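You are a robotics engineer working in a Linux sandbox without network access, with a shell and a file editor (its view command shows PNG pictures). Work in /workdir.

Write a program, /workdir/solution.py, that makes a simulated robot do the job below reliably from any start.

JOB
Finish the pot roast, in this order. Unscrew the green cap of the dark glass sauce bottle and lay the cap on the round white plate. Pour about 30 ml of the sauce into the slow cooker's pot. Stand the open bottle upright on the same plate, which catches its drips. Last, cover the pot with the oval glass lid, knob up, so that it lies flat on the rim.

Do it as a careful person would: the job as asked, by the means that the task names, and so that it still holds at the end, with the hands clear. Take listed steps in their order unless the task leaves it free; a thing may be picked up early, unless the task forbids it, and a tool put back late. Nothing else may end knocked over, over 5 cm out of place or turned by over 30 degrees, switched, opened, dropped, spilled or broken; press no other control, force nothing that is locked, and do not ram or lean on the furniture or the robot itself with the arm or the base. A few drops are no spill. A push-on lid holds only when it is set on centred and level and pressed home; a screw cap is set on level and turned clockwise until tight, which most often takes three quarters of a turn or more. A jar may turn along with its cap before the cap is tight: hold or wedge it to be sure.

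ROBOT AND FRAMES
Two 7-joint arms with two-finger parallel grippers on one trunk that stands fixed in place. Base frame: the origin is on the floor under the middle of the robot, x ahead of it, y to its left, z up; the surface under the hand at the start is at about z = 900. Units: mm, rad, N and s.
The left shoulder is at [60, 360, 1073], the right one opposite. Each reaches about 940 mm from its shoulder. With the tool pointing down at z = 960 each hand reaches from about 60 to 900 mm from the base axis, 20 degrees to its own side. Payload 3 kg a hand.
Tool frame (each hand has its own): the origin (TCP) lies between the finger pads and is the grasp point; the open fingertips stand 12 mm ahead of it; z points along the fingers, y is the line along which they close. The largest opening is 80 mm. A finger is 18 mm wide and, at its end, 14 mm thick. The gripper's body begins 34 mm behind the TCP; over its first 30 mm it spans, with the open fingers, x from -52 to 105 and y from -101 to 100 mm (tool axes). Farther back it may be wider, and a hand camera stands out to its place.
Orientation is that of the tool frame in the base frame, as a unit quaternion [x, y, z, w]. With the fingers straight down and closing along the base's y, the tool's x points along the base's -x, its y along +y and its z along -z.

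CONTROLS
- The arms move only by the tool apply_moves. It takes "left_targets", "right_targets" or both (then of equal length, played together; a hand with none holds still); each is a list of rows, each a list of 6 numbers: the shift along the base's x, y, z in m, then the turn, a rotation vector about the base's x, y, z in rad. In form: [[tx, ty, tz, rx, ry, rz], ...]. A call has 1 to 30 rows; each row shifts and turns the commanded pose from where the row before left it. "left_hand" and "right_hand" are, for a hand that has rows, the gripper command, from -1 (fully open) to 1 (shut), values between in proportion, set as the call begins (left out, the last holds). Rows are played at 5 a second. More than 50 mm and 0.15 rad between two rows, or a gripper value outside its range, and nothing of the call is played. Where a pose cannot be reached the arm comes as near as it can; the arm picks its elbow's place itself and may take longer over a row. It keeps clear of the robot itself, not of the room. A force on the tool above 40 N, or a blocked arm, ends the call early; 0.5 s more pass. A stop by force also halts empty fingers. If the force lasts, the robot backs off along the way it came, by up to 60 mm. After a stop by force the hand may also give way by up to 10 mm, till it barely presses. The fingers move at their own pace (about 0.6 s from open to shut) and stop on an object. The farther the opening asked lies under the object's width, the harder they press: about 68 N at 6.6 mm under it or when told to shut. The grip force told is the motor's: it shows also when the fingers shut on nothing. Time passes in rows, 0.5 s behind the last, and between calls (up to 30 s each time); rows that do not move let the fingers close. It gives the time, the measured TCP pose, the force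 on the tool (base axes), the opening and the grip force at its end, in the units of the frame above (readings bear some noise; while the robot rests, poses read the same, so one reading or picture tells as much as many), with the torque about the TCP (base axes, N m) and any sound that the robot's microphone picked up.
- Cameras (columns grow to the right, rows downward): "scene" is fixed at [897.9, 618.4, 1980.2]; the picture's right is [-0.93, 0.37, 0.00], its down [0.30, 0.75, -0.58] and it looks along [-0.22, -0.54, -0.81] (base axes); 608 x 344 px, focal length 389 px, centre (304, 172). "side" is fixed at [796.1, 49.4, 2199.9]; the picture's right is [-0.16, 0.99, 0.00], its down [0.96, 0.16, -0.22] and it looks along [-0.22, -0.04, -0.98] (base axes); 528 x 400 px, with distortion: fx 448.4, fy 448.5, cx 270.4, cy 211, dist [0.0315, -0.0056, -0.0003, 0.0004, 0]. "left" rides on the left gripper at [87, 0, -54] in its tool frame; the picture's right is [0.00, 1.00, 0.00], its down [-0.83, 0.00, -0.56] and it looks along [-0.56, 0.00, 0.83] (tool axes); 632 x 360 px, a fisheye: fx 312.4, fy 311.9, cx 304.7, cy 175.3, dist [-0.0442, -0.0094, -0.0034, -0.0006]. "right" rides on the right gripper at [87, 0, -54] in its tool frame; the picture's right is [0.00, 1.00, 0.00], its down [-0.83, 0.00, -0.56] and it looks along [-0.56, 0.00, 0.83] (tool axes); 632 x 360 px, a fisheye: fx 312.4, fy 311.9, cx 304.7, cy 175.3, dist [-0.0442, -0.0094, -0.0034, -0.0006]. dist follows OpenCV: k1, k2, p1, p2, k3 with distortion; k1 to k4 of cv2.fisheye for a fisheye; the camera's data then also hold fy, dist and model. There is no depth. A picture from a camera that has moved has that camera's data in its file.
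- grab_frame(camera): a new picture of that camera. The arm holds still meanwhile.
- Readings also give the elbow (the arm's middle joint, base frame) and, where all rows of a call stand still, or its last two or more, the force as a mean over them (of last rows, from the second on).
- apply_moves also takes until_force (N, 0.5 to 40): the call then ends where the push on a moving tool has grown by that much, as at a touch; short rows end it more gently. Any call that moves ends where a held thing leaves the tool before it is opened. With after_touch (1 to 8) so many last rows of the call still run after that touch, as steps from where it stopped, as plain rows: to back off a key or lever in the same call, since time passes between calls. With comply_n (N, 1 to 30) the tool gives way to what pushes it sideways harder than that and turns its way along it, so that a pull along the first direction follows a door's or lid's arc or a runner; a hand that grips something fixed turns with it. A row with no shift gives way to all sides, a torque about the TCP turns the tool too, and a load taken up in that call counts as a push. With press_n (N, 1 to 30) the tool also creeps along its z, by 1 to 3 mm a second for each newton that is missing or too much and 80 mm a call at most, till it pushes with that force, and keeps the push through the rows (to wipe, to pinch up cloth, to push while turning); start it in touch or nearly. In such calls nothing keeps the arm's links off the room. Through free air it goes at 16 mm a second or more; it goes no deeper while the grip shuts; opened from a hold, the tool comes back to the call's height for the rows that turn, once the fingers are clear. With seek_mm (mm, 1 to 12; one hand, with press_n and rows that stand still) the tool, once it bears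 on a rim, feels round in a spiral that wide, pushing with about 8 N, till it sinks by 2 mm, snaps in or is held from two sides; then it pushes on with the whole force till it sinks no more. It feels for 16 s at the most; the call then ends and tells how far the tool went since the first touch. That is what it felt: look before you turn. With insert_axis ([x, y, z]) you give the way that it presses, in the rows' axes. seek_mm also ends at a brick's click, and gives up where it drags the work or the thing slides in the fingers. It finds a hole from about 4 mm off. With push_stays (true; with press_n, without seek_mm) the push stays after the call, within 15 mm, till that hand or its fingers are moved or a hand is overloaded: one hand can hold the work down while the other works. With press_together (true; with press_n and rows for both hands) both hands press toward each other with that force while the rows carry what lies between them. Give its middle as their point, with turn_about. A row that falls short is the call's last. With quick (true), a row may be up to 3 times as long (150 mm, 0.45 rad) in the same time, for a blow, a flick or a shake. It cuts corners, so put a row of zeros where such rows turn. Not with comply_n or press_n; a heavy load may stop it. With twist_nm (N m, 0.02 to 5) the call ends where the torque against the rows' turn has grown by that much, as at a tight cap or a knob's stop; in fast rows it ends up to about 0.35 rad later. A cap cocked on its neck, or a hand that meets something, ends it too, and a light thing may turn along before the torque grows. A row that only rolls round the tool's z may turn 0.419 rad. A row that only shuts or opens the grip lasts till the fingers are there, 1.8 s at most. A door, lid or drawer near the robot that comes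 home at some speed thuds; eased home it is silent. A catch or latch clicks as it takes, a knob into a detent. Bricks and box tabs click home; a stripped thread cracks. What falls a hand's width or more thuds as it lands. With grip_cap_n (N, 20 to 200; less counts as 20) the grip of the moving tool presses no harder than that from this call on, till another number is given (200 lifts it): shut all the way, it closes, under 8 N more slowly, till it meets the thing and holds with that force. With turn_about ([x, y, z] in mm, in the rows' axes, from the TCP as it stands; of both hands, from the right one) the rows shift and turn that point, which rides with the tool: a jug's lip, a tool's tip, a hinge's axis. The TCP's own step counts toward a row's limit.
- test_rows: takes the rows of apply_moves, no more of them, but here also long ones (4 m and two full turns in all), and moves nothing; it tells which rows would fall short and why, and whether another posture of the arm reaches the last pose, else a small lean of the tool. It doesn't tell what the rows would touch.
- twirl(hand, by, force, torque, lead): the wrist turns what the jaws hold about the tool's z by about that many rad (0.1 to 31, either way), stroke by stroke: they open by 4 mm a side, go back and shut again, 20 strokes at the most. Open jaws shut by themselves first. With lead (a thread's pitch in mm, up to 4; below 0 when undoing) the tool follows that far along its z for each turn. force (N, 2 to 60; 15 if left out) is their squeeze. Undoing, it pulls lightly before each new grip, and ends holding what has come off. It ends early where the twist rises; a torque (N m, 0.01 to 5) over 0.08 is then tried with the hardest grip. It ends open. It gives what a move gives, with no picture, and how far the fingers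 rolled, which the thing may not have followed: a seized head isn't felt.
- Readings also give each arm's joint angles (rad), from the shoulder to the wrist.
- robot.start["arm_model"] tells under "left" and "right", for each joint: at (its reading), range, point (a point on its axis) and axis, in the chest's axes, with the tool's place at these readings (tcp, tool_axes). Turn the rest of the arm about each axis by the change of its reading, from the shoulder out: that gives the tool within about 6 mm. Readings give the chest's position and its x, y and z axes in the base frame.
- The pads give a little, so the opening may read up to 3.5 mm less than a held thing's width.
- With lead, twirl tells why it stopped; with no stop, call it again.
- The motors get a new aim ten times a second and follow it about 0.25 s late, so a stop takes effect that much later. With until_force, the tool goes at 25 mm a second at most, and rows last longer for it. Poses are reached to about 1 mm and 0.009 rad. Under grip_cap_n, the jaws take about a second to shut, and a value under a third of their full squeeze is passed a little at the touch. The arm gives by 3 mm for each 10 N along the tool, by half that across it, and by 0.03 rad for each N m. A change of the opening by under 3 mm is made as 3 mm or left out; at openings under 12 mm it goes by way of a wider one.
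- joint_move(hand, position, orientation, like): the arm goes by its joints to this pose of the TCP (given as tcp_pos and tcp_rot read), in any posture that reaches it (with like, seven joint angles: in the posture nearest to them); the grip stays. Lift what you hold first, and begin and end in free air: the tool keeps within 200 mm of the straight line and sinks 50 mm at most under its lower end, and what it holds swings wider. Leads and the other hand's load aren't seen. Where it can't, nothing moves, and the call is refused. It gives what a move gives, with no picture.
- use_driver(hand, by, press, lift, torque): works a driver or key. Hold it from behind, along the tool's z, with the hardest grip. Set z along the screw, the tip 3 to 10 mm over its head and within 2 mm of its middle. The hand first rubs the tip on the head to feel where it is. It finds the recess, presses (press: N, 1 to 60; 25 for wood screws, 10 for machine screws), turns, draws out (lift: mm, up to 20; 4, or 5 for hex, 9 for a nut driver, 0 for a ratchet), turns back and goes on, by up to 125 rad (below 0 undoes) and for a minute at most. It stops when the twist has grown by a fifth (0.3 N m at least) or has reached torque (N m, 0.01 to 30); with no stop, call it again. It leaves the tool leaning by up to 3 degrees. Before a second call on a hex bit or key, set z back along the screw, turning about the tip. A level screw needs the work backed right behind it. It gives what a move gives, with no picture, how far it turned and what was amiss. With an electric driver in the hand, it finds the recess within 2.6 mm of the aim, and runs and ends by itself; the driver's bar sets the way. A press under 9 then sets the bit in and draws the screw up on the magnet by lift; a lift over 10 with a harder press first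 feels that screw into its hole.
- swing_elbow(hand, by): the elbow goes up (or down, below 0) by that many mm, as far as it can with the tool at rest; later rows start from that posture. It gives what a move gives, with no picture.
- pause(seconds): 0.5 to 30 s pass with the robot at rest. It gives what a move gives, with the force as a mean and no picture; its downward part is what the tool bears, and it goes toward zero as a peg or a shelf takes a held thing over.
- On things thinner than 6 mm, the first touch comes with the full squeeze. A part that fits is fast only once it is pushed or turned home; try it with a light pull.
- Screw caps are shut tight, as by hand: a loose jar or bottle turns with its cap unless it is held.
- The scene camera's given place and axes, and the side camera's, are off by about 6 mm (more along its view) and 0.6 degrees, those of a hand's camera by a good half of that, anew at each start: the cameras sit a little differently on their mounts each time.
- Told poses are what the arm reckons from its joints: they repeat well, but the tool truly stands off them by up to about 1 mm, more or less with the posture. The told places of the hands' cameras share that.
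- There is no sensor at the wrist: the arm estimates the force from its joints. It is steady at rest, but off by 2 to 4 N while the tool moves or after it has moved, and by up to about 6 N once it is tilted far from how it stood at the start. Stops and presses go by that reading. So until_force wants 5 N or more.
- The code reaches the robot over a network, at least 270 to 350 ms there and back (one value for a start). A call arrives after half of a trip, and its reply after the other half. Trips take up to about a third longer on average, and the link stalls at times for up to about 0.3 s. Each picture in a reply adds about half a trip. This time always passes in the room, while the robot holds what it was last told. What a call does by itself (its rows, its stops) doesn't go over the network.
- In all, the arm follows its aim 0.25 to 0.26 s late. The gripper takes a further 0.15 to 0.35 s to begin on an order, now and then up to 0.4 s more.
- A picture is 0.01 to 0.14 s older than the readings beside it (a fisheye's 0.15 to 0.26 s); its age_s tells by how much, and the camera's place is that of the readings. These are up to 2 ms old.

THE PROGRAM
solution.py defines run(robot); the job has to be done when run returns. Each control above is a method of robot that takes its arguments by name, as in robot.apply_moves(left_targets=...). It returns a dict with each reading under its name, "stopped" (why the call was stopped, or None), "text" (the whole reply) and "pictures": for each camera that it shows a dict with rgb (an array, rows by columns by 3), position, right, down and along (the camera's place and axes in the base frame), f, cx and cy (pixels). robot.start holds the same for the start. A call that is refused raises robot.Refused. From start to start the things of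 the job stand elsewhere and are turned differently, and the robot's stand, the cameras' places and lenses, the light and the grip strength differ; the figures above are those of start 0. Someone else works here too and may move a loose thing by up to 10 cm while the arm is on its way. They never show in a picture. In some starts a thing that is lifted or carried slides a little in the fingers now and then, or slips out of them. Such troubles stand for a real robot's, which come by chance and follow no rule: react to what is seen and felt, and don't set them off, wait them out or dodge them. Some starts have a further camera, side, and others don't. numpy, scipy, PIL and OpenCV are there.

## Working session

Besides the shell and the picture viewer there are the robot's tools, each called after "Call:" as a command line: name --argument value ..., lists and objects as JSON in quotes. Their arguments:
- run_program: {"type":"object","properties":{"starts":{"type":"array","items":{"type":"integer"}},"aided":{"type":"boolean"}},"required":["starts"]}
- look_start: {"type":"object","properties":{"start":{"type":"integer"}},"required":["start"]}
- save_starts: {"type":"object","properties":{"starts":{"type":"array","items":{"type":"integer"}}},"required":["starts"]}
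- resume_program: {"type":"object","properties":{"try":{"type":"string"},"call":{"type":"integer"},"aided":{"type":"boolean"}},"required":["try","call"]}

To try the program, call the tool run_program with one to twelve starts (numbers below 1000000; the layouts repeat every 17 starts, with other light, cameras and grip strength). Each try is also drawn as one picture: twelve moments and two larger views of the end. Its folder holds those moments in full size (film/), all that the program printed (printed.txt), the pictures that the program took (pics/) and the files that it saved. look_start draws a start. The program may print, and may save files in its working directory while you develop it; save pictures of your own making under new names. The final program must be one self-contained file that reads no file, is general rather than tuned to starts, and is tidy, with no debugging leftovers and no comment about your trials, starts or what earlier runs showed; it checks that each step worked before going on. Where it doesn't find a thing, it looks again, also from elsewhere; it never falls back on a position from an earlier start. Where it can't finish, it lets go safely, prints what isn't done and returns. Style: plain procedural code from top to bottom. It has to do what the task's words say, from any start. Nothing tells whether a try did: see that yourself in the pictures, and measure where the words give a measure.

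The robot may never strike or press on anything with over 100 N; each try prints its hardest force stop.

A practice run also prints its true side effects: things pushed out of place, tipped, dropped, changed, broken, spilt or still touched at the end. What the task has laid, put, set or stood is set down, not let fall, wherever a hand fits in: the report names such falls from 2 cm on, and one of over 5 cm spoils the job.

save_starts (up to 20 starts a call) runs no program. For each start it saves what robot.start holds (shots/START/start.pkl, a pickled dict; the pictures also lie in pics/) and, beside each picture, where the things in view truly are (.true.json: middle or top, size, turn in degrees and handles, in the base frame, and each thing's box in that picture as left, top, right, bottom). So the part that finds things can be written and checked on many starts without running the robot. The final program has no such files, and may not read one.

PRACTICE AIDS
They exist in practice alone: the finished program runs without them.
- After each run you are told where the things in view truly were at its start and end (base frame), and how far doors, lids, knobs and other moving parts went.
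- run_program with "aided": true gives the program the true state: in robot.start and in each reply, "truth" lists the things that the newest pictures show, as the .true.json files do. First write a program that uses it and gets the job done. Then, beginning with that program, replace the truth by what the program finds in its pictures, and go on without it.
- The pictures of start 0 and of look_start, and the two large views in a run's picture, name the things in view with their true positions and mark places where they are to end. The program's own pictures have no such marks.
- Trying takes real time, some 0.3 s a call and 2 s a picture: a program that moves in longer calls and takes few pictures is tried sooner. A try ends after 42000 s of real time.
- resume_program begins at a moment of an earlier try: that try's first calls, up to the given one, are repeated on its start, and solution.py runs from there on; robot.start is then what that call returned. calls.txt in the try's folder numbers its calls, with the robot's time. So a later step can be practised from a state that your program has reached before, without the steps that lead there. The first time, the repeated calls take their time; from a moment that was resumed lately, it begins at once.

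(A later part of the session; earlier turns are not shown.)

View /tmp/v/a.png

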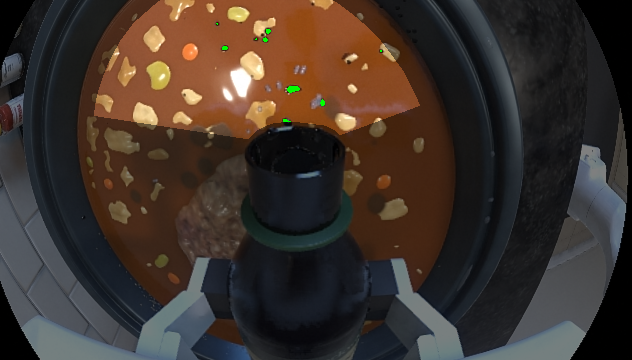

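```bash
cd /workdir && cat dev/sol.py | sed -n 1,480p
```

```text
"""Finish the pot roast: open the sauce, pour 30 ml, put cap and bottle on the plate, cover the pot.

The left hand holds the bottle from the side and pours; the right hand unscrews the cap. No arm
reaches both lid and pot, so the right hand brings the lid in front of the cooker and the left
hand sets it on. Everything is found with the two hand cameras. Units: mm, rad, N, ml.
"""
import cv2
import numpy as np
from scipy.ndimage import gaussian_filter1d
from scipy.optimize import least_squares
from scipy.spatial.transform import Rotation

UP = np.array([0.0, 0.0, 1.0])
COUNTER = 900.0
PLATE_FLOOR = 906.0
RIM = 1092.0

# Heights over the bottle's foot, and the lid's heights over its lower edge.
GRIP = 67.0
COLLAR = 109.6
CAP_GRIP = 127.0
MOUTH = 126.0
LIP = np.array([11.0, 0.0, MOUTH])
LID_HANDLE = 67.0
LID_BOSS = np.array([46.0, 0.0, 36.0])

# What the bottle can still hold at each tilt in degrees, from its inner shape.
DOSE = 30.0
TILTS = [40, 50, 60, 65, 70, 74, 78, 92, 96]
HOLDS = [137, 136, 134, 130, 123, 114, 98, 25, 8]

SHOULDER = {"left": np.array([60.0, 360.0, 1073.0]), "right": np.array([60.0, -360.0, 1073.0])}
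SIDE_POSTURE = [-0.3, -0.3, 0.3, 2.4, 1.5, 1.8, 1.0]
DOWN_POSTURE = [0.1, -0.3, 0.0, 1.9, 0.0, 1.5, -1.4]

# Places from which a hand overlooks the counter: x, y and the side that its camera is on, in degrees.
LOOKOUTS = {"left": [(500, 330, 90), (370, 250, 180), (600, 330, 180), (370, 0, 180)],
            "right": [(500, -430, -90), (370, -250, -180), (600, -360, -180), (480, -200, -90)]}

state = {}


def expect(condition, trouble):
    if not condition:
        raise RuntimeError(trouble)


# Geometry

def heading(angle):
    return np.array([np.cos(angle), np.sin(angle), 0.0])


def spin(vector):
    return Rotation.from_rotvec(vector).as_matrix()


def level(angle):
    return spin(angle * UP)


def unit(vectors):
    return vectors / np.linalg.norm(vectors, axis=-1, keepdims=True)


def at_height(point, z):
    return np.array([point[0], point[1], z])


def apart(a, b):
    return np.hypot(a[0] - b[0], a[1] - b[1])


def from_above(camera_side):
    return level(camera_side) @ np.diag([1, -1, -1])


def from_side(angle):
    return level(angle) @ np.fliplr(np.diag([1, -1, 1]))


def long_axis(rot, near):
    """The direction of an oval's long axis that lies nearest to the angle given."""
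    yaw = np.arctan2(rot[1, 0], rot[0, 0])
    return yaw + np.pi * np.round((near - yaw) / np.pi)


def oval(a, b, count=120):
    """Points round a level ellipse, and their outward normals."""
    turn = np.linspace(0, 2 * np.pi, count, endpoint=False)
    normals = np.column_stack([b * np.cos(turn), a * np.sin(turn), 0 * turn])
    points = np.column_stack([a * np.cos(turn), b * np.sin(turn), 0 * turn])
    return points, unit(normals)


# Pictures

def corrected(picture, error):
    """The picture with its camera shifted (mm) and turned (mrad) by the error of its mount."""
    frame = np.column_stack([picture["right"], picture["down"], picture["along"]])
    right, down, along = (frame @ spin(error[3:] / 1000)).T
    return dict(picture, position=picture["position"] + frame @ error[:3], right=right, down=down, along=along)


def snap(hand):
    return corrected(state["robot"].grab_frame(camera=hand)["pictures"][hand], state["mount"][hand])


def camera_axes(picture):
    return np.array([picture["right"], picture["down"], picture["along"]])


def project(picture, points):
    """Fisheye pixels of base-frame points; those beyond the lens's view land far outside the picture."""
    local = (points - picture["position"]) @ camera_axes(picture).T
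    radius = np.hypot(local[..., 0], local[..., 1]) + 1e-9
    angle = np.arctan2(radius, local[..., 2])
    scale = np.where(angle < 1.05, angle * np.polyval([*picture["dist"][::-1], 1], angle ** 2), 10) / radius
    return np.stack([picture["cx"] + picture["f"] * scale * local[..., 0],
                     picture["cy"] + picture["fy"] * scale * local[..., 1]], -1)


def sample(picture, image, points):
    pixels = project(picture, points).astype(np.float32)
    return cv2.remap(image, pixels[..., 0], pixels[..., 1], cv2.INTER_LINEAR, borderValue=float("nan"))


def covered_by(picture, points):
    """Mask of the pixels within the outline of these points."""
    mask = np.zeros(picture["rgb"].shape[:2], np.uint8)
    return cv2.fillConvexPoly(mask, cv2.convexHull(project(picture, points).astype(np.int32)), 1) > 0


def colours(picture):
    return cv2.split(cv2.GaussianBlur(picture["rgb"].astype(np.float32), (0, 0), 1.0))


def green(picture):
    r, g, b = colours(picture)
    return 7 * np.minimum(g - (r + b) / 2, g - r) / (g + 60)


def orange(picture):
    r, _, b = colours(picture)
    return (r - b) / 90


def white(picture):
    return (np.min(colours(picture), 0) - 40) / 150


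def bright(picture):
    return np.log((np.mean(colours(picture), 0) + 10) / 35)


def steel(picture):
    return np.log(np.min(colours(picture), 0) + 15) / 1.2


# Each thing is found by an oval part of it: its radii, its lowest and highest level over the thing's
# foot, what sets it off in a picture, and how many of 120 points round it have to show at the least.
GRAVY = {"radii": (150.3, 120.1), "levels": (170.7, 170.7), "look": orange, "least": 30}
PLATE = {"radii": (100.0, 100.0), "levels": (21.5, 21.5), "look": white, "least": 30}
LID = {"radii": (159.5, 129.8), "levels": (9.3, 9.3), "look": bright, "least": 30}
CAPPED = {"radii": (13.8, 13.8), "levels": (COLLAR, 130.0), "look": green, "least": 70}
OPENED = {"radii": (13.8, 13.8), "levels": (COLLAR, COLLAR), "look": green, "least": 50}
BOSS = {"radii": (11.0, 11.0), "levels": (0.0, 0.0), "look": steel, "least": 30}
LOOSE_CAP = {"radii": (13.8, 13.8), "levels": (0.0, 16.5), "look": green}


def candidates(picture, shape, near, reach):
    """The three places within reach of the foot given, and at its height, that look most like the shape."""
    radii, cell, rise = shape["radii"], 2.5, np.mean(shape["levels"]) * UP
    half = int((radii[0] + 15) / cell)
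    xs, ys = (np.arange(-r - half * cell, r + (half + 1) * cell, cell) for r in np.broadcast_to(reach, 2))
    feet = near + np.stack([*np.meshgrid(xs, ys), np.zeros((len(ys), len(xs)))], -1)
    seen = np.clip(np.nan_to_num(sample(picture, shape["look"](picture), feet + rise)), 0, 1.5 if shape is LID else 1)
    x, y = np.meshgrid(*[cell * np.arange(-half, half + 1)] * 2)
    yaws, scores = np.radians(np.arange(0, 180, 180 if radii[0] == radii[1] else 6)), []
    for yaw in yaws:
        out = np.hypot((x * np.cos(yaw) + y * np.sin(yaw)) / radii[0], (y * np.cos(yaw) - x * np.sin(yaw)) / radii[1])
        out = (out - 1) * np.mean(radii)
        thin = shape is LID or shape is OPENED
        on, off = (abs(out) < 3, abs(abs(out) - 8) < 3) if thin else (abs(out + 7) <= 7, abs(out - 7) < 7)
        scores.append(cv2.matchTemplate(seen, (on / on.sum() - off / off.sum()).astype(np.float32), cv2.TM_CCORR))
    scores = np.array(scores)
    for _ in range(3):
        turn, row, column = np.unravel_index(scores.argmax(), scores.shape)
        yield feet[row + half, column + half], level(yaws[turn])
        scores[:, max(row - 10, 0):row + 11, max(column - 10, 0):column + 11] = -9


def edges(picture, shape, foot, rot, reach):
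    """Points of the shape's silhouette, and for each the plane through the camera in which an edge shows near it."""
    points, outward = oval(*shape["radii"])
    facing = np.sum(((picture["position"] - foot) @ rot - points) * outward, 1)
    points[:, 2] = np.where(facing > 0, *shape["levels"])
    rays, tangents = foot + points @ rot.T - picture["position"], np.cross(UP, outward) @ rot.T
    grain = min(0.5, 0.7 * np.median(np.linalg.norm(rays, axis=1)) / picture["f"]) if shape is not LID else 0.5
    steps = np.arange(-reach - 10 * grain, reach + 10.1 * grain, grain)
    across = rays[:, None] + steps[:, None] * unit(np.cross(rays, tangents))[:, None]
    profiles = sample(picture, shape["look"](picture), picture["position"] + across)
    if shape is LID:
        smooth = gaussian_filter1d(profiles, 2)
        strength = smooth[:, 10:-10] - np.maximum(smooth[:, :-20], smooth[:, 20:])
    else:
        strength = -7 * gaussian_filter1d(profiles, 2, order=1)[:, 10:-10]
    behind_neck = (facing < 0.6 * facing.min()) & (shape is OPENED)
    clear = np.flatnonzero((strength.max(1) > 0.15) & ~behind_neck)
    planes = unit(np.cross(across[clear, 10 + strength[clear].argmax(1)], tangents[clear]))
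    return points[clear], planes @ camera_axes(picture).T


def misfit(picture, seen, foot, rot):
    """How far, in pixels, each point of a silhouette lies from its edge."""
    rays = foot + seen[0] @ rot.T - picture["position"]
    return np.sum(unit(rays) * (seen[1] @ camera_axes(picture)), 1) * picture["f"]


def fit(picture, shape, foot, rot=np.eye(3), freedom=None):
    """Foot and axes of a shape near the guess, or None. Its freedom is a list of shifts and turns; else it lies level."""
    freedom = np.diag([20, 20, 0, 0, 0, 0.15])[[0, 1, 5] if np.ptp(shape["radii"]) else [0, 1]] if freedom is None else np.array(freedom)
    change = np.zeros(len(freedom))

    def placed(change):
        return foot + change @ freedom[:, :3], spin(change @ freedom[:, 3:]) @ rot

    for reach in (8, 5, 3):
        seen = edges(picture, shape, *placed(change), reach)
        if len(seen[0]) < 30:
            return None
        change = least_squares(lambda c: np.r_[misfit(picture, seen, *placed(c)), c], change,
                               loss="cauchy", f_scale=reach / 3, max_nfev=20).x
    pixel = np.linalg.norm(foot + shape["levels"][0] * rot[:, 2] - picture["position"]) / picture["f"]
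    close = abs(misfit(picture, seen, *placed(change))) < 1 + (0.8 if state["calibrated"] else 2) / pixel
    if shape is OPENED: state["dbg"] = (int(close.sum()), len(close))
    return placed(change) if close.sum() >= shape["least"] and close.mean() > 0.6 else None


def find(picture, shape, near, reach):
    """Foot and axes of a shape that stands level within reach of the foot given, or None."""
    return next(filter(None, (fit(picture, shape, *guess) for guess in candidates(picture, shape, near, reach))), None)


def loose_cap(picture, near, reach):
    """Where the cap lies, whichever way up, within reach of the place given, or None."""
    for foot, _ in candidates(picture, LOOSE_CAP, near, reach):
        rings = sample(picture, green(picture), foot + 8 * UP + np.array([oval(5, 5)[0], oval(28, 28)[0]]))
        inside, around = np.mean(rings > 0.4, 1)
        if inside > 0.8 and around < 0.25:
            return foot
    return None


# Moves

def pose(hand):
    now = state["now"]
    return np.array(now[hand + "_tcp_pos"]), Rotation.from_quat(now[hand + "_tcp_rot"]).as_matrix()


def shifted(hand, shift):
    return state[hand][0] + shift, state[hand][1]


def holds(hand):
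    now = state["now"]
    narrowest, widest = state["loads"][hand]["gap"]
    return narrowest < now[hand + "_finger_gap"] < widest and now[hand + "_finger_force"] > 10


def load_pose(hand):
    (point, rot), load = pose(hand), state["loads"][hand]
    return point + rot @ load["offset"], rot @ load["turned"]


def check_loads():
    """Note where each held thing has got to, and feel that it is still in the fingers."""
    for hand, load in list(state["loads"].items()):
        state[load["name"]] = load_pose(hand)[0]
        if not holds(hand):
            state["now"] = state["robot"].pause(seconds=1)
        if not holds(hand):
            del state["loads"][hand]
            raise RuntimeError(f"the {load['name']} is not in the {hand} hand's grip")


def play(hand, poses, step=40, turn=0.12, still=0, **options):
    """Send the rows that lead through the poses; tell why the arm was stopped, if it was."""
    rows, aims = [], [state[hand]]
    for point, rot in poses:
        start, start_rot = aims[-1]
        shift, swing = point - start, Rotation.from_matrix(rot @ start_rot.T).as_rotvec()
        count = int(np.ceil(max(1, np.linalg.norm(shift) / step, np.linalg.norm(swing) / turn)))
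        rows += [(np.r_[shift / 1000, swing] / count).tolist()] * count
        aims += [(start + shift * part, spin(swing * part) @ start_rot) for part in np.linspace(0, 1, count + 1)[1:]]
    rows += [[0.0] * 6] * still
    for first in range(0, len(rows), 30):
        state["now"] = state["robot"].apply_moves(**{hand + "_targets": rows[first:first + 30]}, **options)
        stopped = state["now"]["stopped"]
        state[hand] = pose(hand) if stopped else aims[:first + 31][-1]
        check_loads()
        if stopped:
            return stopped
    return None


def move(hand, *poses, **options):
    expect(not play(hand, poses, **options), f"the {hand} arm was stopped")
    (point, rot), (aim, aimed_rot) = pose(hand), state[hand]
    expect(np.linalg.norm(point - aim) < 8 and np.trace(rot.T @ aimed_rot) > 2.995, f"the {hand} arm fell short")


def carry(hand, *poses, step=25, turn=0.08, still=1, **options):
    """Move the held thing's foot and axes through these poses."""
    load = state["loads"][hand]
    tool = [(foot - rot @ load["turned"].T @ load["offset"], rot @ load["turned"].T) for foot, rot in poses]
    move(hand, *tool, step=step, turn=turn, still=still, **options)


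def lower(hand, depth):
    """Go down until the load meets its support."""
    expect(play(hand, [shifted(hand, -depth * UP)], step=2, until_force=6), "nothing was felt underneath")


def open_to(hand, opening):
    state["loads"].pop(hand, None)
    play(hand, [], still=2, **{hand + "_hand": 1 - opening / 40})


def grip(hand, force, name, gap, foot, rot):
    """Shut the fingers on a thing with this foot and these axes, and note how it sits between them."""
    play(hand, [], still=2, **{hand + "_hand": 1}, grip_cap_n=force)
    point, tool = pose(hand)
    foot = foot + tool[:, 1] * ((point - foot - rot[:, 2] * ((point - foot) @ rot[:, 2])) @ tool[:, 1])
    state["loads"][hand] = {"name": name, "gap": gap, "offset": (foot - point) @ tool, "turned": tool.T @ rot}
    check_loads()


def swing_to(hand, point, rot, posture):
    state["now"] = state["robot"].joint_move(hand=hand, position=point.tolist(), like=posture,
                                             orientation=Rotation.from_matrix(rot).as_quat().tolist())
    state[hand] = pose(hand) if state["now"]["stopped"] else (point, rot)
    expect(not state["now"]["stopped"], f"the {hand} arm was stopped")


def lookout(hand, number=0):
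    x, y, side = LOOKOUTS[hand][number]
    return np.array([x, y, 1370.0]), from_above(np.radians(side))


def park(hand):
    """Draw the empty hand back and up, out of the way of the other."""
    point, rot = state[hand]
    if point[2] < 1240:
        back = point - 70 * rot[:, 2] + 8 * UP
        play(hand, [(back, rot)], step=15)
        play(hand, [(at_height(back - 50 * rot[:, 2], max(back[2], 1170)), rot)])
    aside = np.array([430.0, 1.4 * SHOULDER[hand][1], 1340.0]), lookout(hand)[1]
    if rot[2, 2] > -0.7:
        move(hand, (np.array([430.0, 250.0, 1260.0]), from_side(-np.pi / 2)))
        swing_to(hand, *aside, DOWN_POSTURE)
    else:
        move(hand, aside)


def leaning(hand, point):
    """A turn that tilts a hanging tool away from its shoulder as far as the reach to the point needs."""
    outward = at_height(point - SHOULDER[hand], 0)
    reach = np.linalg.norm(outward)
    return spin(np.cross(outward / reach, UP) * np.clip((reach - 640) / 500, 0, 0.4))


def look_at(hand, point, camera_side, distance):
    rot = leaning(hand, point) @ from_above(np.radians(camera_side))
    move(hand, (point - rot @ [87 - 0.44 * distance, 0, 0.9 * distance - 54], rot), still=1)
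    return snap(hand)


def search(hand, name, shape, near, reach):
    """Look from one lookout after another until the shape shows on the counter near this place."""
    for number in range(len(LOOKOUTS[hand])):
        move(hand, lookout(hand, number), still=1)
        found = find(snap(hand), shape, at_height(near, COUNTER), reach)
        if found:
            return found
    raise RuntimeError(f"the {name} was not found")


def still_at(hand, shape, foot, allowed):
    """Look once more before acting, since someone may have moved the thing: its foot, or None."""
    found = find(snap(hand), shape, foot, allowed + 5)
    return found[0] if found and apart(found[0], foot) < allowed else None


# Pot, plate and cameras

def mount_error(pictures, shape, foot, rot):
    """How a camera sits on its mount, from several views of one shape, and where that shape is."""
    views = []
    for picture in pictures:
        found = find(picture, shape, foot, 30)
        expect(found, "a landmark was lost from view")
        views.append((picture, edges(picture, shape, *found, 5)))
    spread = np.array([3, 3, 3, 5, 5, 5, 30, 30, 0.5 * (shape is GRAVY)])

    def placed(x):
        return foot + [x[6], x[7], 0], level(x[8]) @ rot

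    def misfits(x):
        return [misfit(corrected(picture, x[:6]), seen, *placed(x)) for picture, seen in views]

    x = spread * least_squares(lambda x: np.concatenate(misfits(spread * x) + [x]), np.zeros(9),
                               loss="soft_l1", f_scale=0.7).x
    expect(max(np.median(abs(m)) for m in misfits(x)) < 1.5, "the views of a landmark disagree")
    return x[:6], placed(x)


def calibrate(hand, shape, found, sides):
    state["mount"][hand] = np.zeros(6)
    middle = found[0] + shape["levels"][0] * UP
    pictures = [snap(hand)] + [look_at(hand, middle, side, far) for side, far in zip(sides, (320, 280, 265))]
    state["mount"][hand], found = mount_error(pictures, shape, *found)
    return found


def find_plate():
    return search("right", "plate", PLATE, (430, -200), (250, 350))


def survey():
    move("right", lookout("right"))
    state["pot"] = calibrate("left", GRAVY, search("left", "pot", GRAVY, (750, 150), 220), (160, 240, 90))
    move("left", lookout("left"))
    state["plate"] = calibrate("right", PLATE, find_plate(), (-160, -90, -10))[0]
    state["calibrated"] = True
    park("right")


def resting_place(name):
    """Where a thing is set down on its way: bottle and lid in front of the cooker, the cap on the plate."""
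    pot, plate = state["pot"][0], state["plate"]
    return np.array({"bottle": [pot[0] - 320, np.clip(plate[1] + 160, 30, 200), COUNTER],
                     "lid": [pot[0] - 335, np.clip(plate[1] + 295, 110, 270), COUNTER],
                     "cap": [plate[0] + 38, plate[1], PLATE_FLOOR]}[name])


def set_down(hand):
    """Stand the load where it is if it hangs low; else bring it round the cooker to its resting place."""
    foot, rot = load_pose(hand)
    if foot[2] > COUNTER + 50:
        place, height = resting_place(state["loads"][hand]["name"]), foot[2] + 20
        upright = level(np.arctan2(-rot[0, 1], rot[1, 1]))
        lengthwise = level(np.pi / 2 if rot[0, 1] < -0.5 else -np.pi / 2)
        carry(hand, (at_height(foot, height), upright), (np.array([place[0], foot[1], height]), upright))
        carry(hand, (at_height(place, height), lengthwise), (place + 25 * UP, lengthwise))
    lower(hand, load_pose(hand)[0][2] - COUNTER + 15)


# The bottle

def cooker_outline():
    """Points round the pot, its handles and, on the side that faces the robot, its panel and dial."""
    centre, rot = state["pot"]
    row = np.linspace(-1, 1, 12)[:, None]
    parts = [oval(180, 150)[0], [0, 160, 0] + row * [80, 0, 0], [45, 174, 0] + row * [22, 0, 0]]
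    parts += [[end, 0, 0] + row * [0, 65, 0] for end in (-246, -210, 210, 246)]
    return centre + np.vstack(parts) @ level(long_axis(rot, np.pi / 2)).T


def clearance(point, angle, obstacles):
    """Room between obstacles and the left hand on its level way in to the point."""
    back, aside = ((obstacles - point) @ level(angle + np.pi))[:, :2].T
    parts = [(-12, 34, 56), (34, 215, 102), (215, 400, 70)]
    return min(np.hypot(np.maximum(0, np.maximum(near - back, back - far)), np.maximum(0, abs(aside) - half)).min()
               for near, far, half in parts)


def side_heading(point, keep_off_plate):
    """The best heading for the left hand to come level to the point, or None if there is no room."""
```

```bash
cd /workdir && cat dev/sol.py | sed -n 481,1000p
```

```text
    bearing = np.arctan2(*(point - SHOULDER["left"])[1::-1])
    costs = {}
    for angle in np.radians(np.arange(-135, -30, 5)):
        wrist = [apart(point - back * heading(angle), SHOULDER["left"]) for back in (207, 320)]
        room = clearance(point, angle, cooker_outline())
        over_plate = keep_off_plate and clearance(point, angle, state["plate"] + oval(100, 100)[0]) < 5
        if angle < bearing - 0.35 and room > 15 and min(wrist) > 280 and wrist[0] < 760 and not over_plate:
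            costs[angle] = 20 * abs(angle + np.pi / 2) + max(0, 35 - room) + max(0, 320 - min(wrist))
    return min(costs, key=costs.get, default=None)


def bottle_sightings():
    """Feet of the bottle as one view after another shows it. Once it is open, its thin collar needs close looks."""
    if state["neck"] is CAPPED:
        middle = np.array([state["pot"][0][0] - 290, 50, COUNTER])
        for hand, number in [("left", 0), ("right", 0), ("left", 1), ("left", 2), ("left", 3), ("right", 1)]:
            move(hand, lookout(hand, number), still=1)
            picture = snap(hand)
            if hand == "right":
                park(hand)
            yield find(picture, CAPPED, middle, (190, 420))
    else:
        near = at_height(state["bottle"], COUNTER + 3)
        for side, far in [(-180, 220), (-150, 220), (-90, 260), (-210, 260)]:
            picture = look_at("right", near + COLLAR * UP, side, far)
            yield find(picture, OPENED, near, 130)


def find_bottle():
    """The foot of the standing bottle, once two views agree on it."""
    feet = []
    for foot, _ in filter(None, bottle_sightings()):
        if any(apart(earlier, foot) < 15 for earlier in feet):
            park("right")
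            return foot
        feet.append(foot)
    raise RuntimeError("the bottle was not found standing")


def bottle_still_at(hand, foot, allowed):
    foot = still_at(hand, state["neck"], foot, allowed)
    expect(foot is not None, "the bottle is no longer where it was")
    return foot


def neck_in_hand():
    """Where the bottle's collar is in the left tool's frame, with the fingers round the bottle."""
    picture, (point, rot) = snap("left"), pose("left")
    upright = rot[:, [1, 2, 0]]
    for slide in ([0, 0, 0], [-8, 0, 0], [0, 0, 8], [0, 0, -8], [-16, 0, 0]):
        found = fit(picture, state["neck"], point + rot @ slide - GRIP * rot[:, 0], upright, 20 * np.eye(3, 6))
        if found:
            return (found[0] + COLLAR * rot[:, 0] - point) @ rot
    raise RuntimeError("the neck of the bottle is not in view")


def see_bottle_in_hand():
    """Allow for it if the bottle has slid along or tipped between the fingers."""
    load, neck = state["loads"]["left"], neck_in_hand()
    expected = load["offset"] + COLLAR * load["turned"][:, 2]
    if np.hypot(*(neck - expected)[[0, 2]]) > 3.5:
        tipped = np.arctan2(neck[2], neck[0]) - np.arctan2(expected[2], expected[0])
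        load["turned"] = spin([0, -tipped, 0]) @ load["turned"]
        load["offset"] = neck - COLLAR * load["turned"][:, 2]


def shift_bottle(foot):
    """Lift the bottle by its cap from a cramped place to its resting place."""
    away = foot - state["pot"][0]
    rot = from_above(np.clip(np.arctan2(away[1], away[0]) % (2 * np.pi), 2.2, 3.9))
    open_to("left", 50)
    move("left", (foot + (CAP_GRIP + 150) * UP, rot), (foot + (CAP_GRIP + 70) * UP, rot), still=1)
    foot = bottle_still_at("left", foot, 15)
    move("left", (foot + (CAP_GRIP + 30) * UP, rot), (foot + (CAP_GRIP - 2) * UP, rot), step=15)
    bottle_still_at("left", foot, 5)
    grip("left", 45, "bottle", (18, 31), foot, np.eye(3))
    carry("left", (foot + 28 * UP, np.eye(3)), step=10)
    carry("left", (resting_place("bottle") + 28 * UP, np.eye(3)), step=15)
    lower("left", 40)
    open_to("left", 50)
    park("left")


def take_bottle():
    """See to it that the left hand holds the bottle from the side, just over its resting place."""
    if "left" in state["loads"]:
        return
    foot = find_bottle()
    if state["cramped"] or side_heading(foot, True) is None:
        state["cramped"] = False
        shift_bottle(foot)
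        foot = find_bottle()
    angle = side_heading(foot, True)
    expect(angle is not None, "there is no room for the hand beside the bottle")
    rot, ahead = from_side(angle), heading(angle)
    open_to("left", 80)
    swing_to("left", np.array([430.0, 180.0, 1260.0]), from_side(-np.pi / 2), SIDE_POSTURE)
    state["cramped"] = True
    move("left", *[(at_height(foot - 110 * ahead, z), rot) for z in (1200, 1095)], step=30, still=1)
    state["cramped"] = False
    foot = bottle_still_at("left", foot, 15)
    move("left", (foot - 75 * ahead + (GRIP + 15) * UP, rot), step=30)
    bottle_still_at("left", foot, 15)
    move("left", (foot + GRIP * UP, rot), step=20, still=1)
    neck = neck_in_hand()
    foot = at_height(pose("left")[0] + rot @ neck, COUNTER)
    move("left", (foot + GRIP * UP, rot), step=5)
    grip("left", 200, "bottle", (42, 50), foot, level(angle))
    state["loads"]["left"]["offset"] = neck_in_hand() - [COLLAR, 0, 0]
    carry("left", (foot + 28 * UP, level(angle)), step=10)
    see_bottle_in_hand()
    carry("left", (resting_place("bottle") + 28 * UP, level(-np.pi / 2)))


# The cap

def cap_is_on():
    picture, (foot, rot) = snap("left"), load_pose("left")
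    return np.mean(green(picture)[covered_by(picture, foot + (MOUTH * UP + oval(10, 10)[0]) @ rot.T)] > 0.4) > 0.4


def unscrew():
    """Undo the cap in short strokes, since the hands would meet in long ones, till a light pull lifts it."""
    see_bottle_in_hand()
    carry("left", (resting_place("bottle") + 28 * UP, level(-np.pi / 2)))
    foot, rot = load_pose("left")[0], from_above(-np.pi / 2)
    open_to("right", 44)
    move("right", (foot + [0, -120, CAP_GRIP + 200], rot), (foot + (CAP_GRIP + 64) * UP, rot), still=1)
    foot = bottle_still_at("right", foot, 10)
    move("right", (foot + (CAP_GRIP + 30) * UP, rot), (foot + CAP_GRIP * UP, rot), step=12)
    for stroke in range(16):
        move("right", (state["right"][0], level(-0.5) @ rot), turn=0.14)
        grip("right", 40 if stroke < 8 else 200, "cap", (23, 31), state["right"][0] - 13.5 * UP, level(-np.pi / 2 - 0.5))
        move("right", (state["right"][0] + 0.55 * UP, level(0.5) @ rot), turn=0.14, still=1)
        if stroke >= 3:
            before = pose("right")[0] - pose("left")[0]
            move("right", shifted("right", 4 * UP), step=2, still=2)
            if (pose("right")[0] - pose("left")[0] - before)[2] > 2.6:
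                move("right", shifted("right", 30 * UP), step=5, until_force=12)
                state["neck"] = OPENED
                move("right", shifted("right", [0, -60, 15]), step=20)
                return
            move("right", shifted("right", -4 * UP))
        open_to("right", 38)
    raise RuntimeError("the cap does not come off")


def open_bottle():
    take_bottle()
    if cap_is_on():
        state["neck"] = CAPPED
        unscrew()
    state["neck"] = OPENED
    expect(not cap_is_on(), "the cap is still on the bottle")


def find_cap():
    """Where the loose cap lies: looked for on the plate first, then round the place where it was last."""
    for number in range(len(LOOKOUTS["right"])):
        move("right", lookout("right", number), still=1)
        picture = snap("right")
        for near, reach in ((at_height(state["plate"], PLATE_FLOOR), 80), (at_height(state["cap"], COUNTER), 250)):
            foot = loose_cap(picture, near, reach)
            if foot is not None:
                return foot
    raise RuntimeError("the cap was not found")


def take_cap(foot):
    rot = from_above(-np.pi)
    open_to("right", 50)
    for height in (170, 70):
        move("right", (foot + height * UP, rot), still=1)
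        foot = loose_cap(snap("right"), foot, 25)
        expect(foot is not None, "the cap is no longer where it lay")
    play("right", [(foot + 40 * UP, rot), (foot + 14 * UP, rot)], step=5, until_force=6)
    grip("right", 40, "cap", (12, 34), pose("right")[0] - 13.5 * UP, level(-np.pi))
    move("right", shifted("right", 30 * UP), step=10)


def put_cap_on_plate():
    """Lay the held cap on the far half of the plate, with the fingers along the plate's edge."""
    for _ in range(3):
        carry("right", (at_height(state["plate"], 1090), level(-np.pi)), step=40, turn=0.12)
        state["plate"] = (find(snap("right"), PLATE, state["plate"], 130) or find_plate())[0]
        carry("right", *[(resting_place("cap") + height * UP, level(-np.pi)) for height in (110, 14)])
        if still_at("right", PLATE, state["plate"], 10) is not None:
            lower("right", 24)
            open_to("right", 38)
            park("right")
            return
    raise RuntimeError("the plate does not stay in its place")


def cap_lies_well():
    """Whether the cap lies on the plate and leaves room for the bottle."""
    state["plate"] = find_plate()[0]
    state["cap"] = find_cap()
    return 15 < apart(state["cap"], state["plate"]) < 75


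def lay_cap():
    """See to it that the cap lies on the plate, while the left hand keeps the bottle out of the way."""
    if "left" in state["loads"]:
        aside = at_height(resting_place("bottle") + [0, 170, 0], state["bottle"][2])
        carry("left", (aside, level(-np.pi / 2)))
    if "right" not in state["loads"]:
        if cap_lies_well():
            return
        on_plate = "left" not in state["loads"] and apart(state["bottle"], state["plate"]) < 100
        expect(not on_plate, "the cap is not on the plate, and the bottle is in the way")
        if "left" in state["loads"] and state["cap"][1] > aside[1] - 150:
            carry("left", (at_height(aside, 1150), level(-np.pi / 2)), (np.array([aside[0], 430, 1150]), level(-1.9)))
        take_cap(state["cap"])
    put_cap_on_plate()
    expect(cap_lies_well(), "the cap does not lie on the plate")


# The sauce

def pouring(degrees):
    """The bottle's foot and axes at this tilt, with its lip low over the gravy and its foot over the rim."""
    tilt = np.radians(degrees)
    rot = level(np.radians(-100)) @ spin([0, tilt, 0])
    lip = at_height(state["pot"][0] + [-40, -75, 0], RIM + 23 + max(MOUTH * np.cos(tilt), 25))
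    return lip - rot @ LIP, rot


def tilt_of_bottle():
    return np.degrees(np.arccos(load_pose("left")[1][2, 2]))


def tilt_after(degrees, amount):
    """The tilt at which the bottle holds this much less than at the tilt given."""
    return np.interp(amount - np.interp(degrees, TILTS, HOLDS), np.negative(HOLDS), TILTS)


def falling_sauce():
    """The number of dark pixels under the lip that are not the bottle's own."""
    picture, (foot, rot) = snap("left"), load_pose("left")
    lip = foot + rot @ LIP
    landing = at_height(lip, COUNTER + GRAVY["levels"][0])
    fall = covered_by(picture, np.vstack([lip + oval(8, 8, 12)[0], landing + oval(16, 16, 12)[0]]))
    red, gravy = colours(picture)[0], orange(picture) > 0.4
    disc = cv2.getStructuringElement(cv2.MORPH_ELLIPSE, (61, 61))
    bottle = cv2.dilate(cv2.morphologyEx((~gravy).astype(np.uint8), cv2.MORPH_OPEN, disc), np.ones((9, 9))) > 0
    return int(np.sum(fall & ~bottle & (red < 0.55 * np.median(red[gravy]))))


def tilt_to_first_drops():
    degrees = 50
    while degrees < 93:
        carry("left", pouring(degrees), turn=0.04, still=0)
        if falling_sauce() > 40:
            return tilt_of_bottle()
        degrees = min(degrees + 5, tilt_after(degrees, 3))
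    raise RuntimeError("no sauce comes from the bottle")


def pour():
    """Tilt until the first drops fall, which tells the fill; then tilt on to where the bottle holds one dose less."""
    take_bottle()
    foot, rot = load_pose("left")
    carry("left", (at_height(foot, 1150), rot), pouring(25), pouring(40), step=30)
    try:
        see_bottle_in_hand()
        if state["last tilt"] is None:
            state["last tilt"] = tilt_after(tilt_to_first_drops(), DOSE)
        else:
            carry("left", pouring(60), pouring(tilt_after(state["last tilt"], -DOSE)), turn=0.04)
        carry("left", pouring(state["last tilt"]), turn=0.015, still=20)
    finally:
        if "left" in state["loads"]:
            carry("left", *[pouring(min(degrees, tilt_of_bottle())) for degrees in (60, 45, 25)], step=30, turn=0.1, still=0)
    carry("left", (at_height(resting_place("bottle") + [0, 170, 0], 1150), level(-np.pi / 2)), step=30)


def stand_bottle():
    """See to it that the bottle stands on the plate, across from the cap."""
    for _ in range(3):
        lay_cap()
        if "left" not in state["loads"] and apart(find_bottle(), state["plate"]) < 45:
            return
        take_bottle()
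        away = at_height(state["plate"] - state["cap"], 0)
        place = at_height(state["plate"] + unit(away) * np.clip(56 - np.linalg.norm(away), 0, 30), PLATE_FLOOR)
        angle = side_heading(place, False)
        expect(angle is not None, "there is no room for the hand beside the plate")
        rot, waiting = level(angle), place - 130 * heading(angle) + 60 * UP
        move("right", lookout("right"))
        carry("left", (waiting, rot), step=30)
        see_bottle_in_hand()
        carry("left", (place + 35 * UP, rot), (place + 15 * UP, rot), step=20)
        if still_at("right", PLATE, state["plate"], 10) is None:
            carry("left", (place + 60 * UP, rot), (waiting, rot))
            continue
        lower("left", 30)
        open_to("left", 56)
        open_to("left", 80)
        move("left", shifted("left", -70 * heading(angle) + 8 * UP), step=15)
        bottle_still_at("left", place, 20)
        park("left")
        return
    raise RuntimeError("the plate does not stay in its place")


# The lid

def take_lid(hand, foot, rot, side, lean):
    """Grip the middle of the lid's handle, with the tool leaning about the handle's bar, and lift the lid."""
    rot = rot if rot[:, 0] @ heading(side) > 0 else rot @ level(np.pi)
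    tool = rot @ spin([-lean, 0, 0]) @ from_above(0)
    handle, boss = foot + LID_HANDLE * rot[:, 2], foot + rot @ LID_BOSS
    open_to(hand, 44)
    for back, step in ((45, 30), (0, 12)):
        move(hand, (handle - back * tool[:, 2], tool), step=step, still=1)
        picture = snap(hand)
        sightings = (fit(picture, BOSS, boss), boss), (fit(picture, LID, foot, rot), foot)
        expect(any(found and apart(found[0], place) < 5 for found, place in sightings), "the lid is no longer where it lay")
    grip(hand, 200, "lid", (11, 19), foot, rot)
    mark = boss_in_hand(hand)
    move(hand, shifted(hand, 25 * UP), step=6, still=1)
    return mark


def boss_in_hand(hand):
    """Where the steel boss at the end of the held lid's handle shows, against where it belongs; or None."""
    foot, rot = load_pose(hand)
    found = fit(snap(hand), BOSS, foot + rot @ LID_BOSS)
    return found and (found[0] - foot) @ rot - LID_BOSS


def lid_on_counter(hand, reach, side):
    foot, rot = search(hand, "lid", LID, state["lid"], reach)
    found = find(look_at(hand, foot, np.degrees(long_axis(rot, side)), 340), LID, foot, 130)
    expect(found and apart(found[0], foot) < 40, "the lid is no longer where it lay")
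    return found


def lid_on_pot():
    centre, rot = state["pot"]
    for side, far in ((180, 290), (150, 320), (90, 270)):
        picture = look_at("left", at_height(centre, RIM), side, far)
        found = fit(picture, LID, at_height(centre, RIM), rot, np.diag([10, 10, 5, 0.05, 0.05, 0.1]))
        if found:
            return found
    raise RuntimeError("the lid is not seen on the pot")


def bring_lid():
    """Carry the lid over the bottle to its resting place, which the left hand reaches."""
    foot, rot = lid_on_counter("right", 300, -np.pi)
    if apart(foot, resting_place("lid")) > 100:
        take_lid("right", foot, rot, -np.pi, 0)
        move("right", shifted("right", 120 * UP), step=25)
        set_down("right")
        open_to("right", 44)
    state["lid"] = resting_place("lid")
    park("right")


def check_pot():
    centre = state["pot"][0]
    found = find(look_at("left", at_height(centre, RIM), 180, 290), GRAVY, centre, 130)
    expect(found, "the pot was not found")
    if apart(found[0], centre) > 5:
        state["pot"] = found


def cover():
    """Centre the lid in the rim and let go just over its seat, since pressing it down would jolt the pot."""
    if apart(state["lid"], state["pot"][0]) < 60:
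        foot, rot = lid_on_pot()
    else:
        check_pot()
        foot, rot = lid_on_counter("left", 200, np.pi / 2)
    seat, flat = at_height(state["pot"][0] + state["seat shift"], RIM), level(long_axis(state["pot"][1], np.pi / 2))
    mark = take_lid("left", foot, rot, np.pi / 2, np.clip((apart(seat, SHOULDER["left"]) - 670) / 270, 0, 0.4))
    carry("left", (at_height(foot, RIM + 35), flat), (seat + 35 * UP, flat), (seat + 18 * UP, flat), still=2)
    if mark is not None and state["regrips"] < 2:
        now = boss_in_hand("left")
        state["regrips"] += now is None or apart(now, mark) > 2
        expect(now is not None and apart(now, mark) <= 2, "the lid has slid in the fingers")
    for height in (11, 5):
        error = seat + height * UP - load_pose("left")[0]
        if play("left", [shifted("left", error)], step=1.2, still=1, until_force=6):
            break
    open_to("left", 44)
    move("left", shifted("left", -50 * state["left"][1][:, 2]), step=15)
    foot, rot = lid_on_pot()
    if np.hypot(*rot[:2, 2]) > np.radians(1.1):
        state["seat shift"] += 2 * unit(at_height(rot[:, 2], 0))
        raise RuntimeError("the lid rides on the edge of the rim")
    park("left")


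# The job

def free_hands(keep_bottle):
    """Set down what the hands hold and draw them clear. A cap that is still screwed on is just let go."""
    for hand in ("right", "left"):
        if hand == "left" and keep_bottle and hand in state["loads"] and state["now"]["left_finger_gap"] > 40:
            continue
        for _ in range(2):
            try:
                if hand in state["loads"] and (hand == "left" or state["neck"] is OPENED):
                    set_down(hand)
                open_to(hand, 80 if state[hand][1][2, 2] > -0.7 else 50)
                park(hand)
                break
            except (RuntimeError, state["robot"].Refused) as trouble:
                print(f"While freeing the {hand} hand: {trouble}")


def run(robot):
    state.update({"robot": robot, "now": robot.start, "calibrated": False, "loads": {}, "neck": CAPPED, "cramped": False,
                  "mount": {"left": np.zeros(6), "right": np.zeros(6)}, "last tilt": None,
                  "seat shift": np.zeros(3), "regrips": 0, "lid": (650, -300), "cap": (430, 0)})
    state.update(left=pose("left"), right=pose("right"))
    steps = [(survey, "find pot and plate"), (open_bottle, "unscrew the cap"), (lay_cap, "lay the cap on the plate"),
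             (pour, "pour the sauce"), (stand_bottle, "stand the bottle on the plate"), (bring_lid, "fetch the lid"),
             (cover, "cover the pot"), (stand_bottle, "see that cap and bottle are still on the plate")]
    for number, (step, aim) in enumerate(steps):
        for tries_left in reversed(range(5)):
            try:
                step()
                break
            except (RuntimeError, robot.Refused) as trouble:
                print(f"Trying to {aim}: {trouble}")
                free_hands(keep_bottle=tries_left > 2 and step in (open_bottle, lay_cap))
        else:
            print("Not done:", "; ".join(aim for _, aim in steps[number:]))
            return
    print("Done")
```

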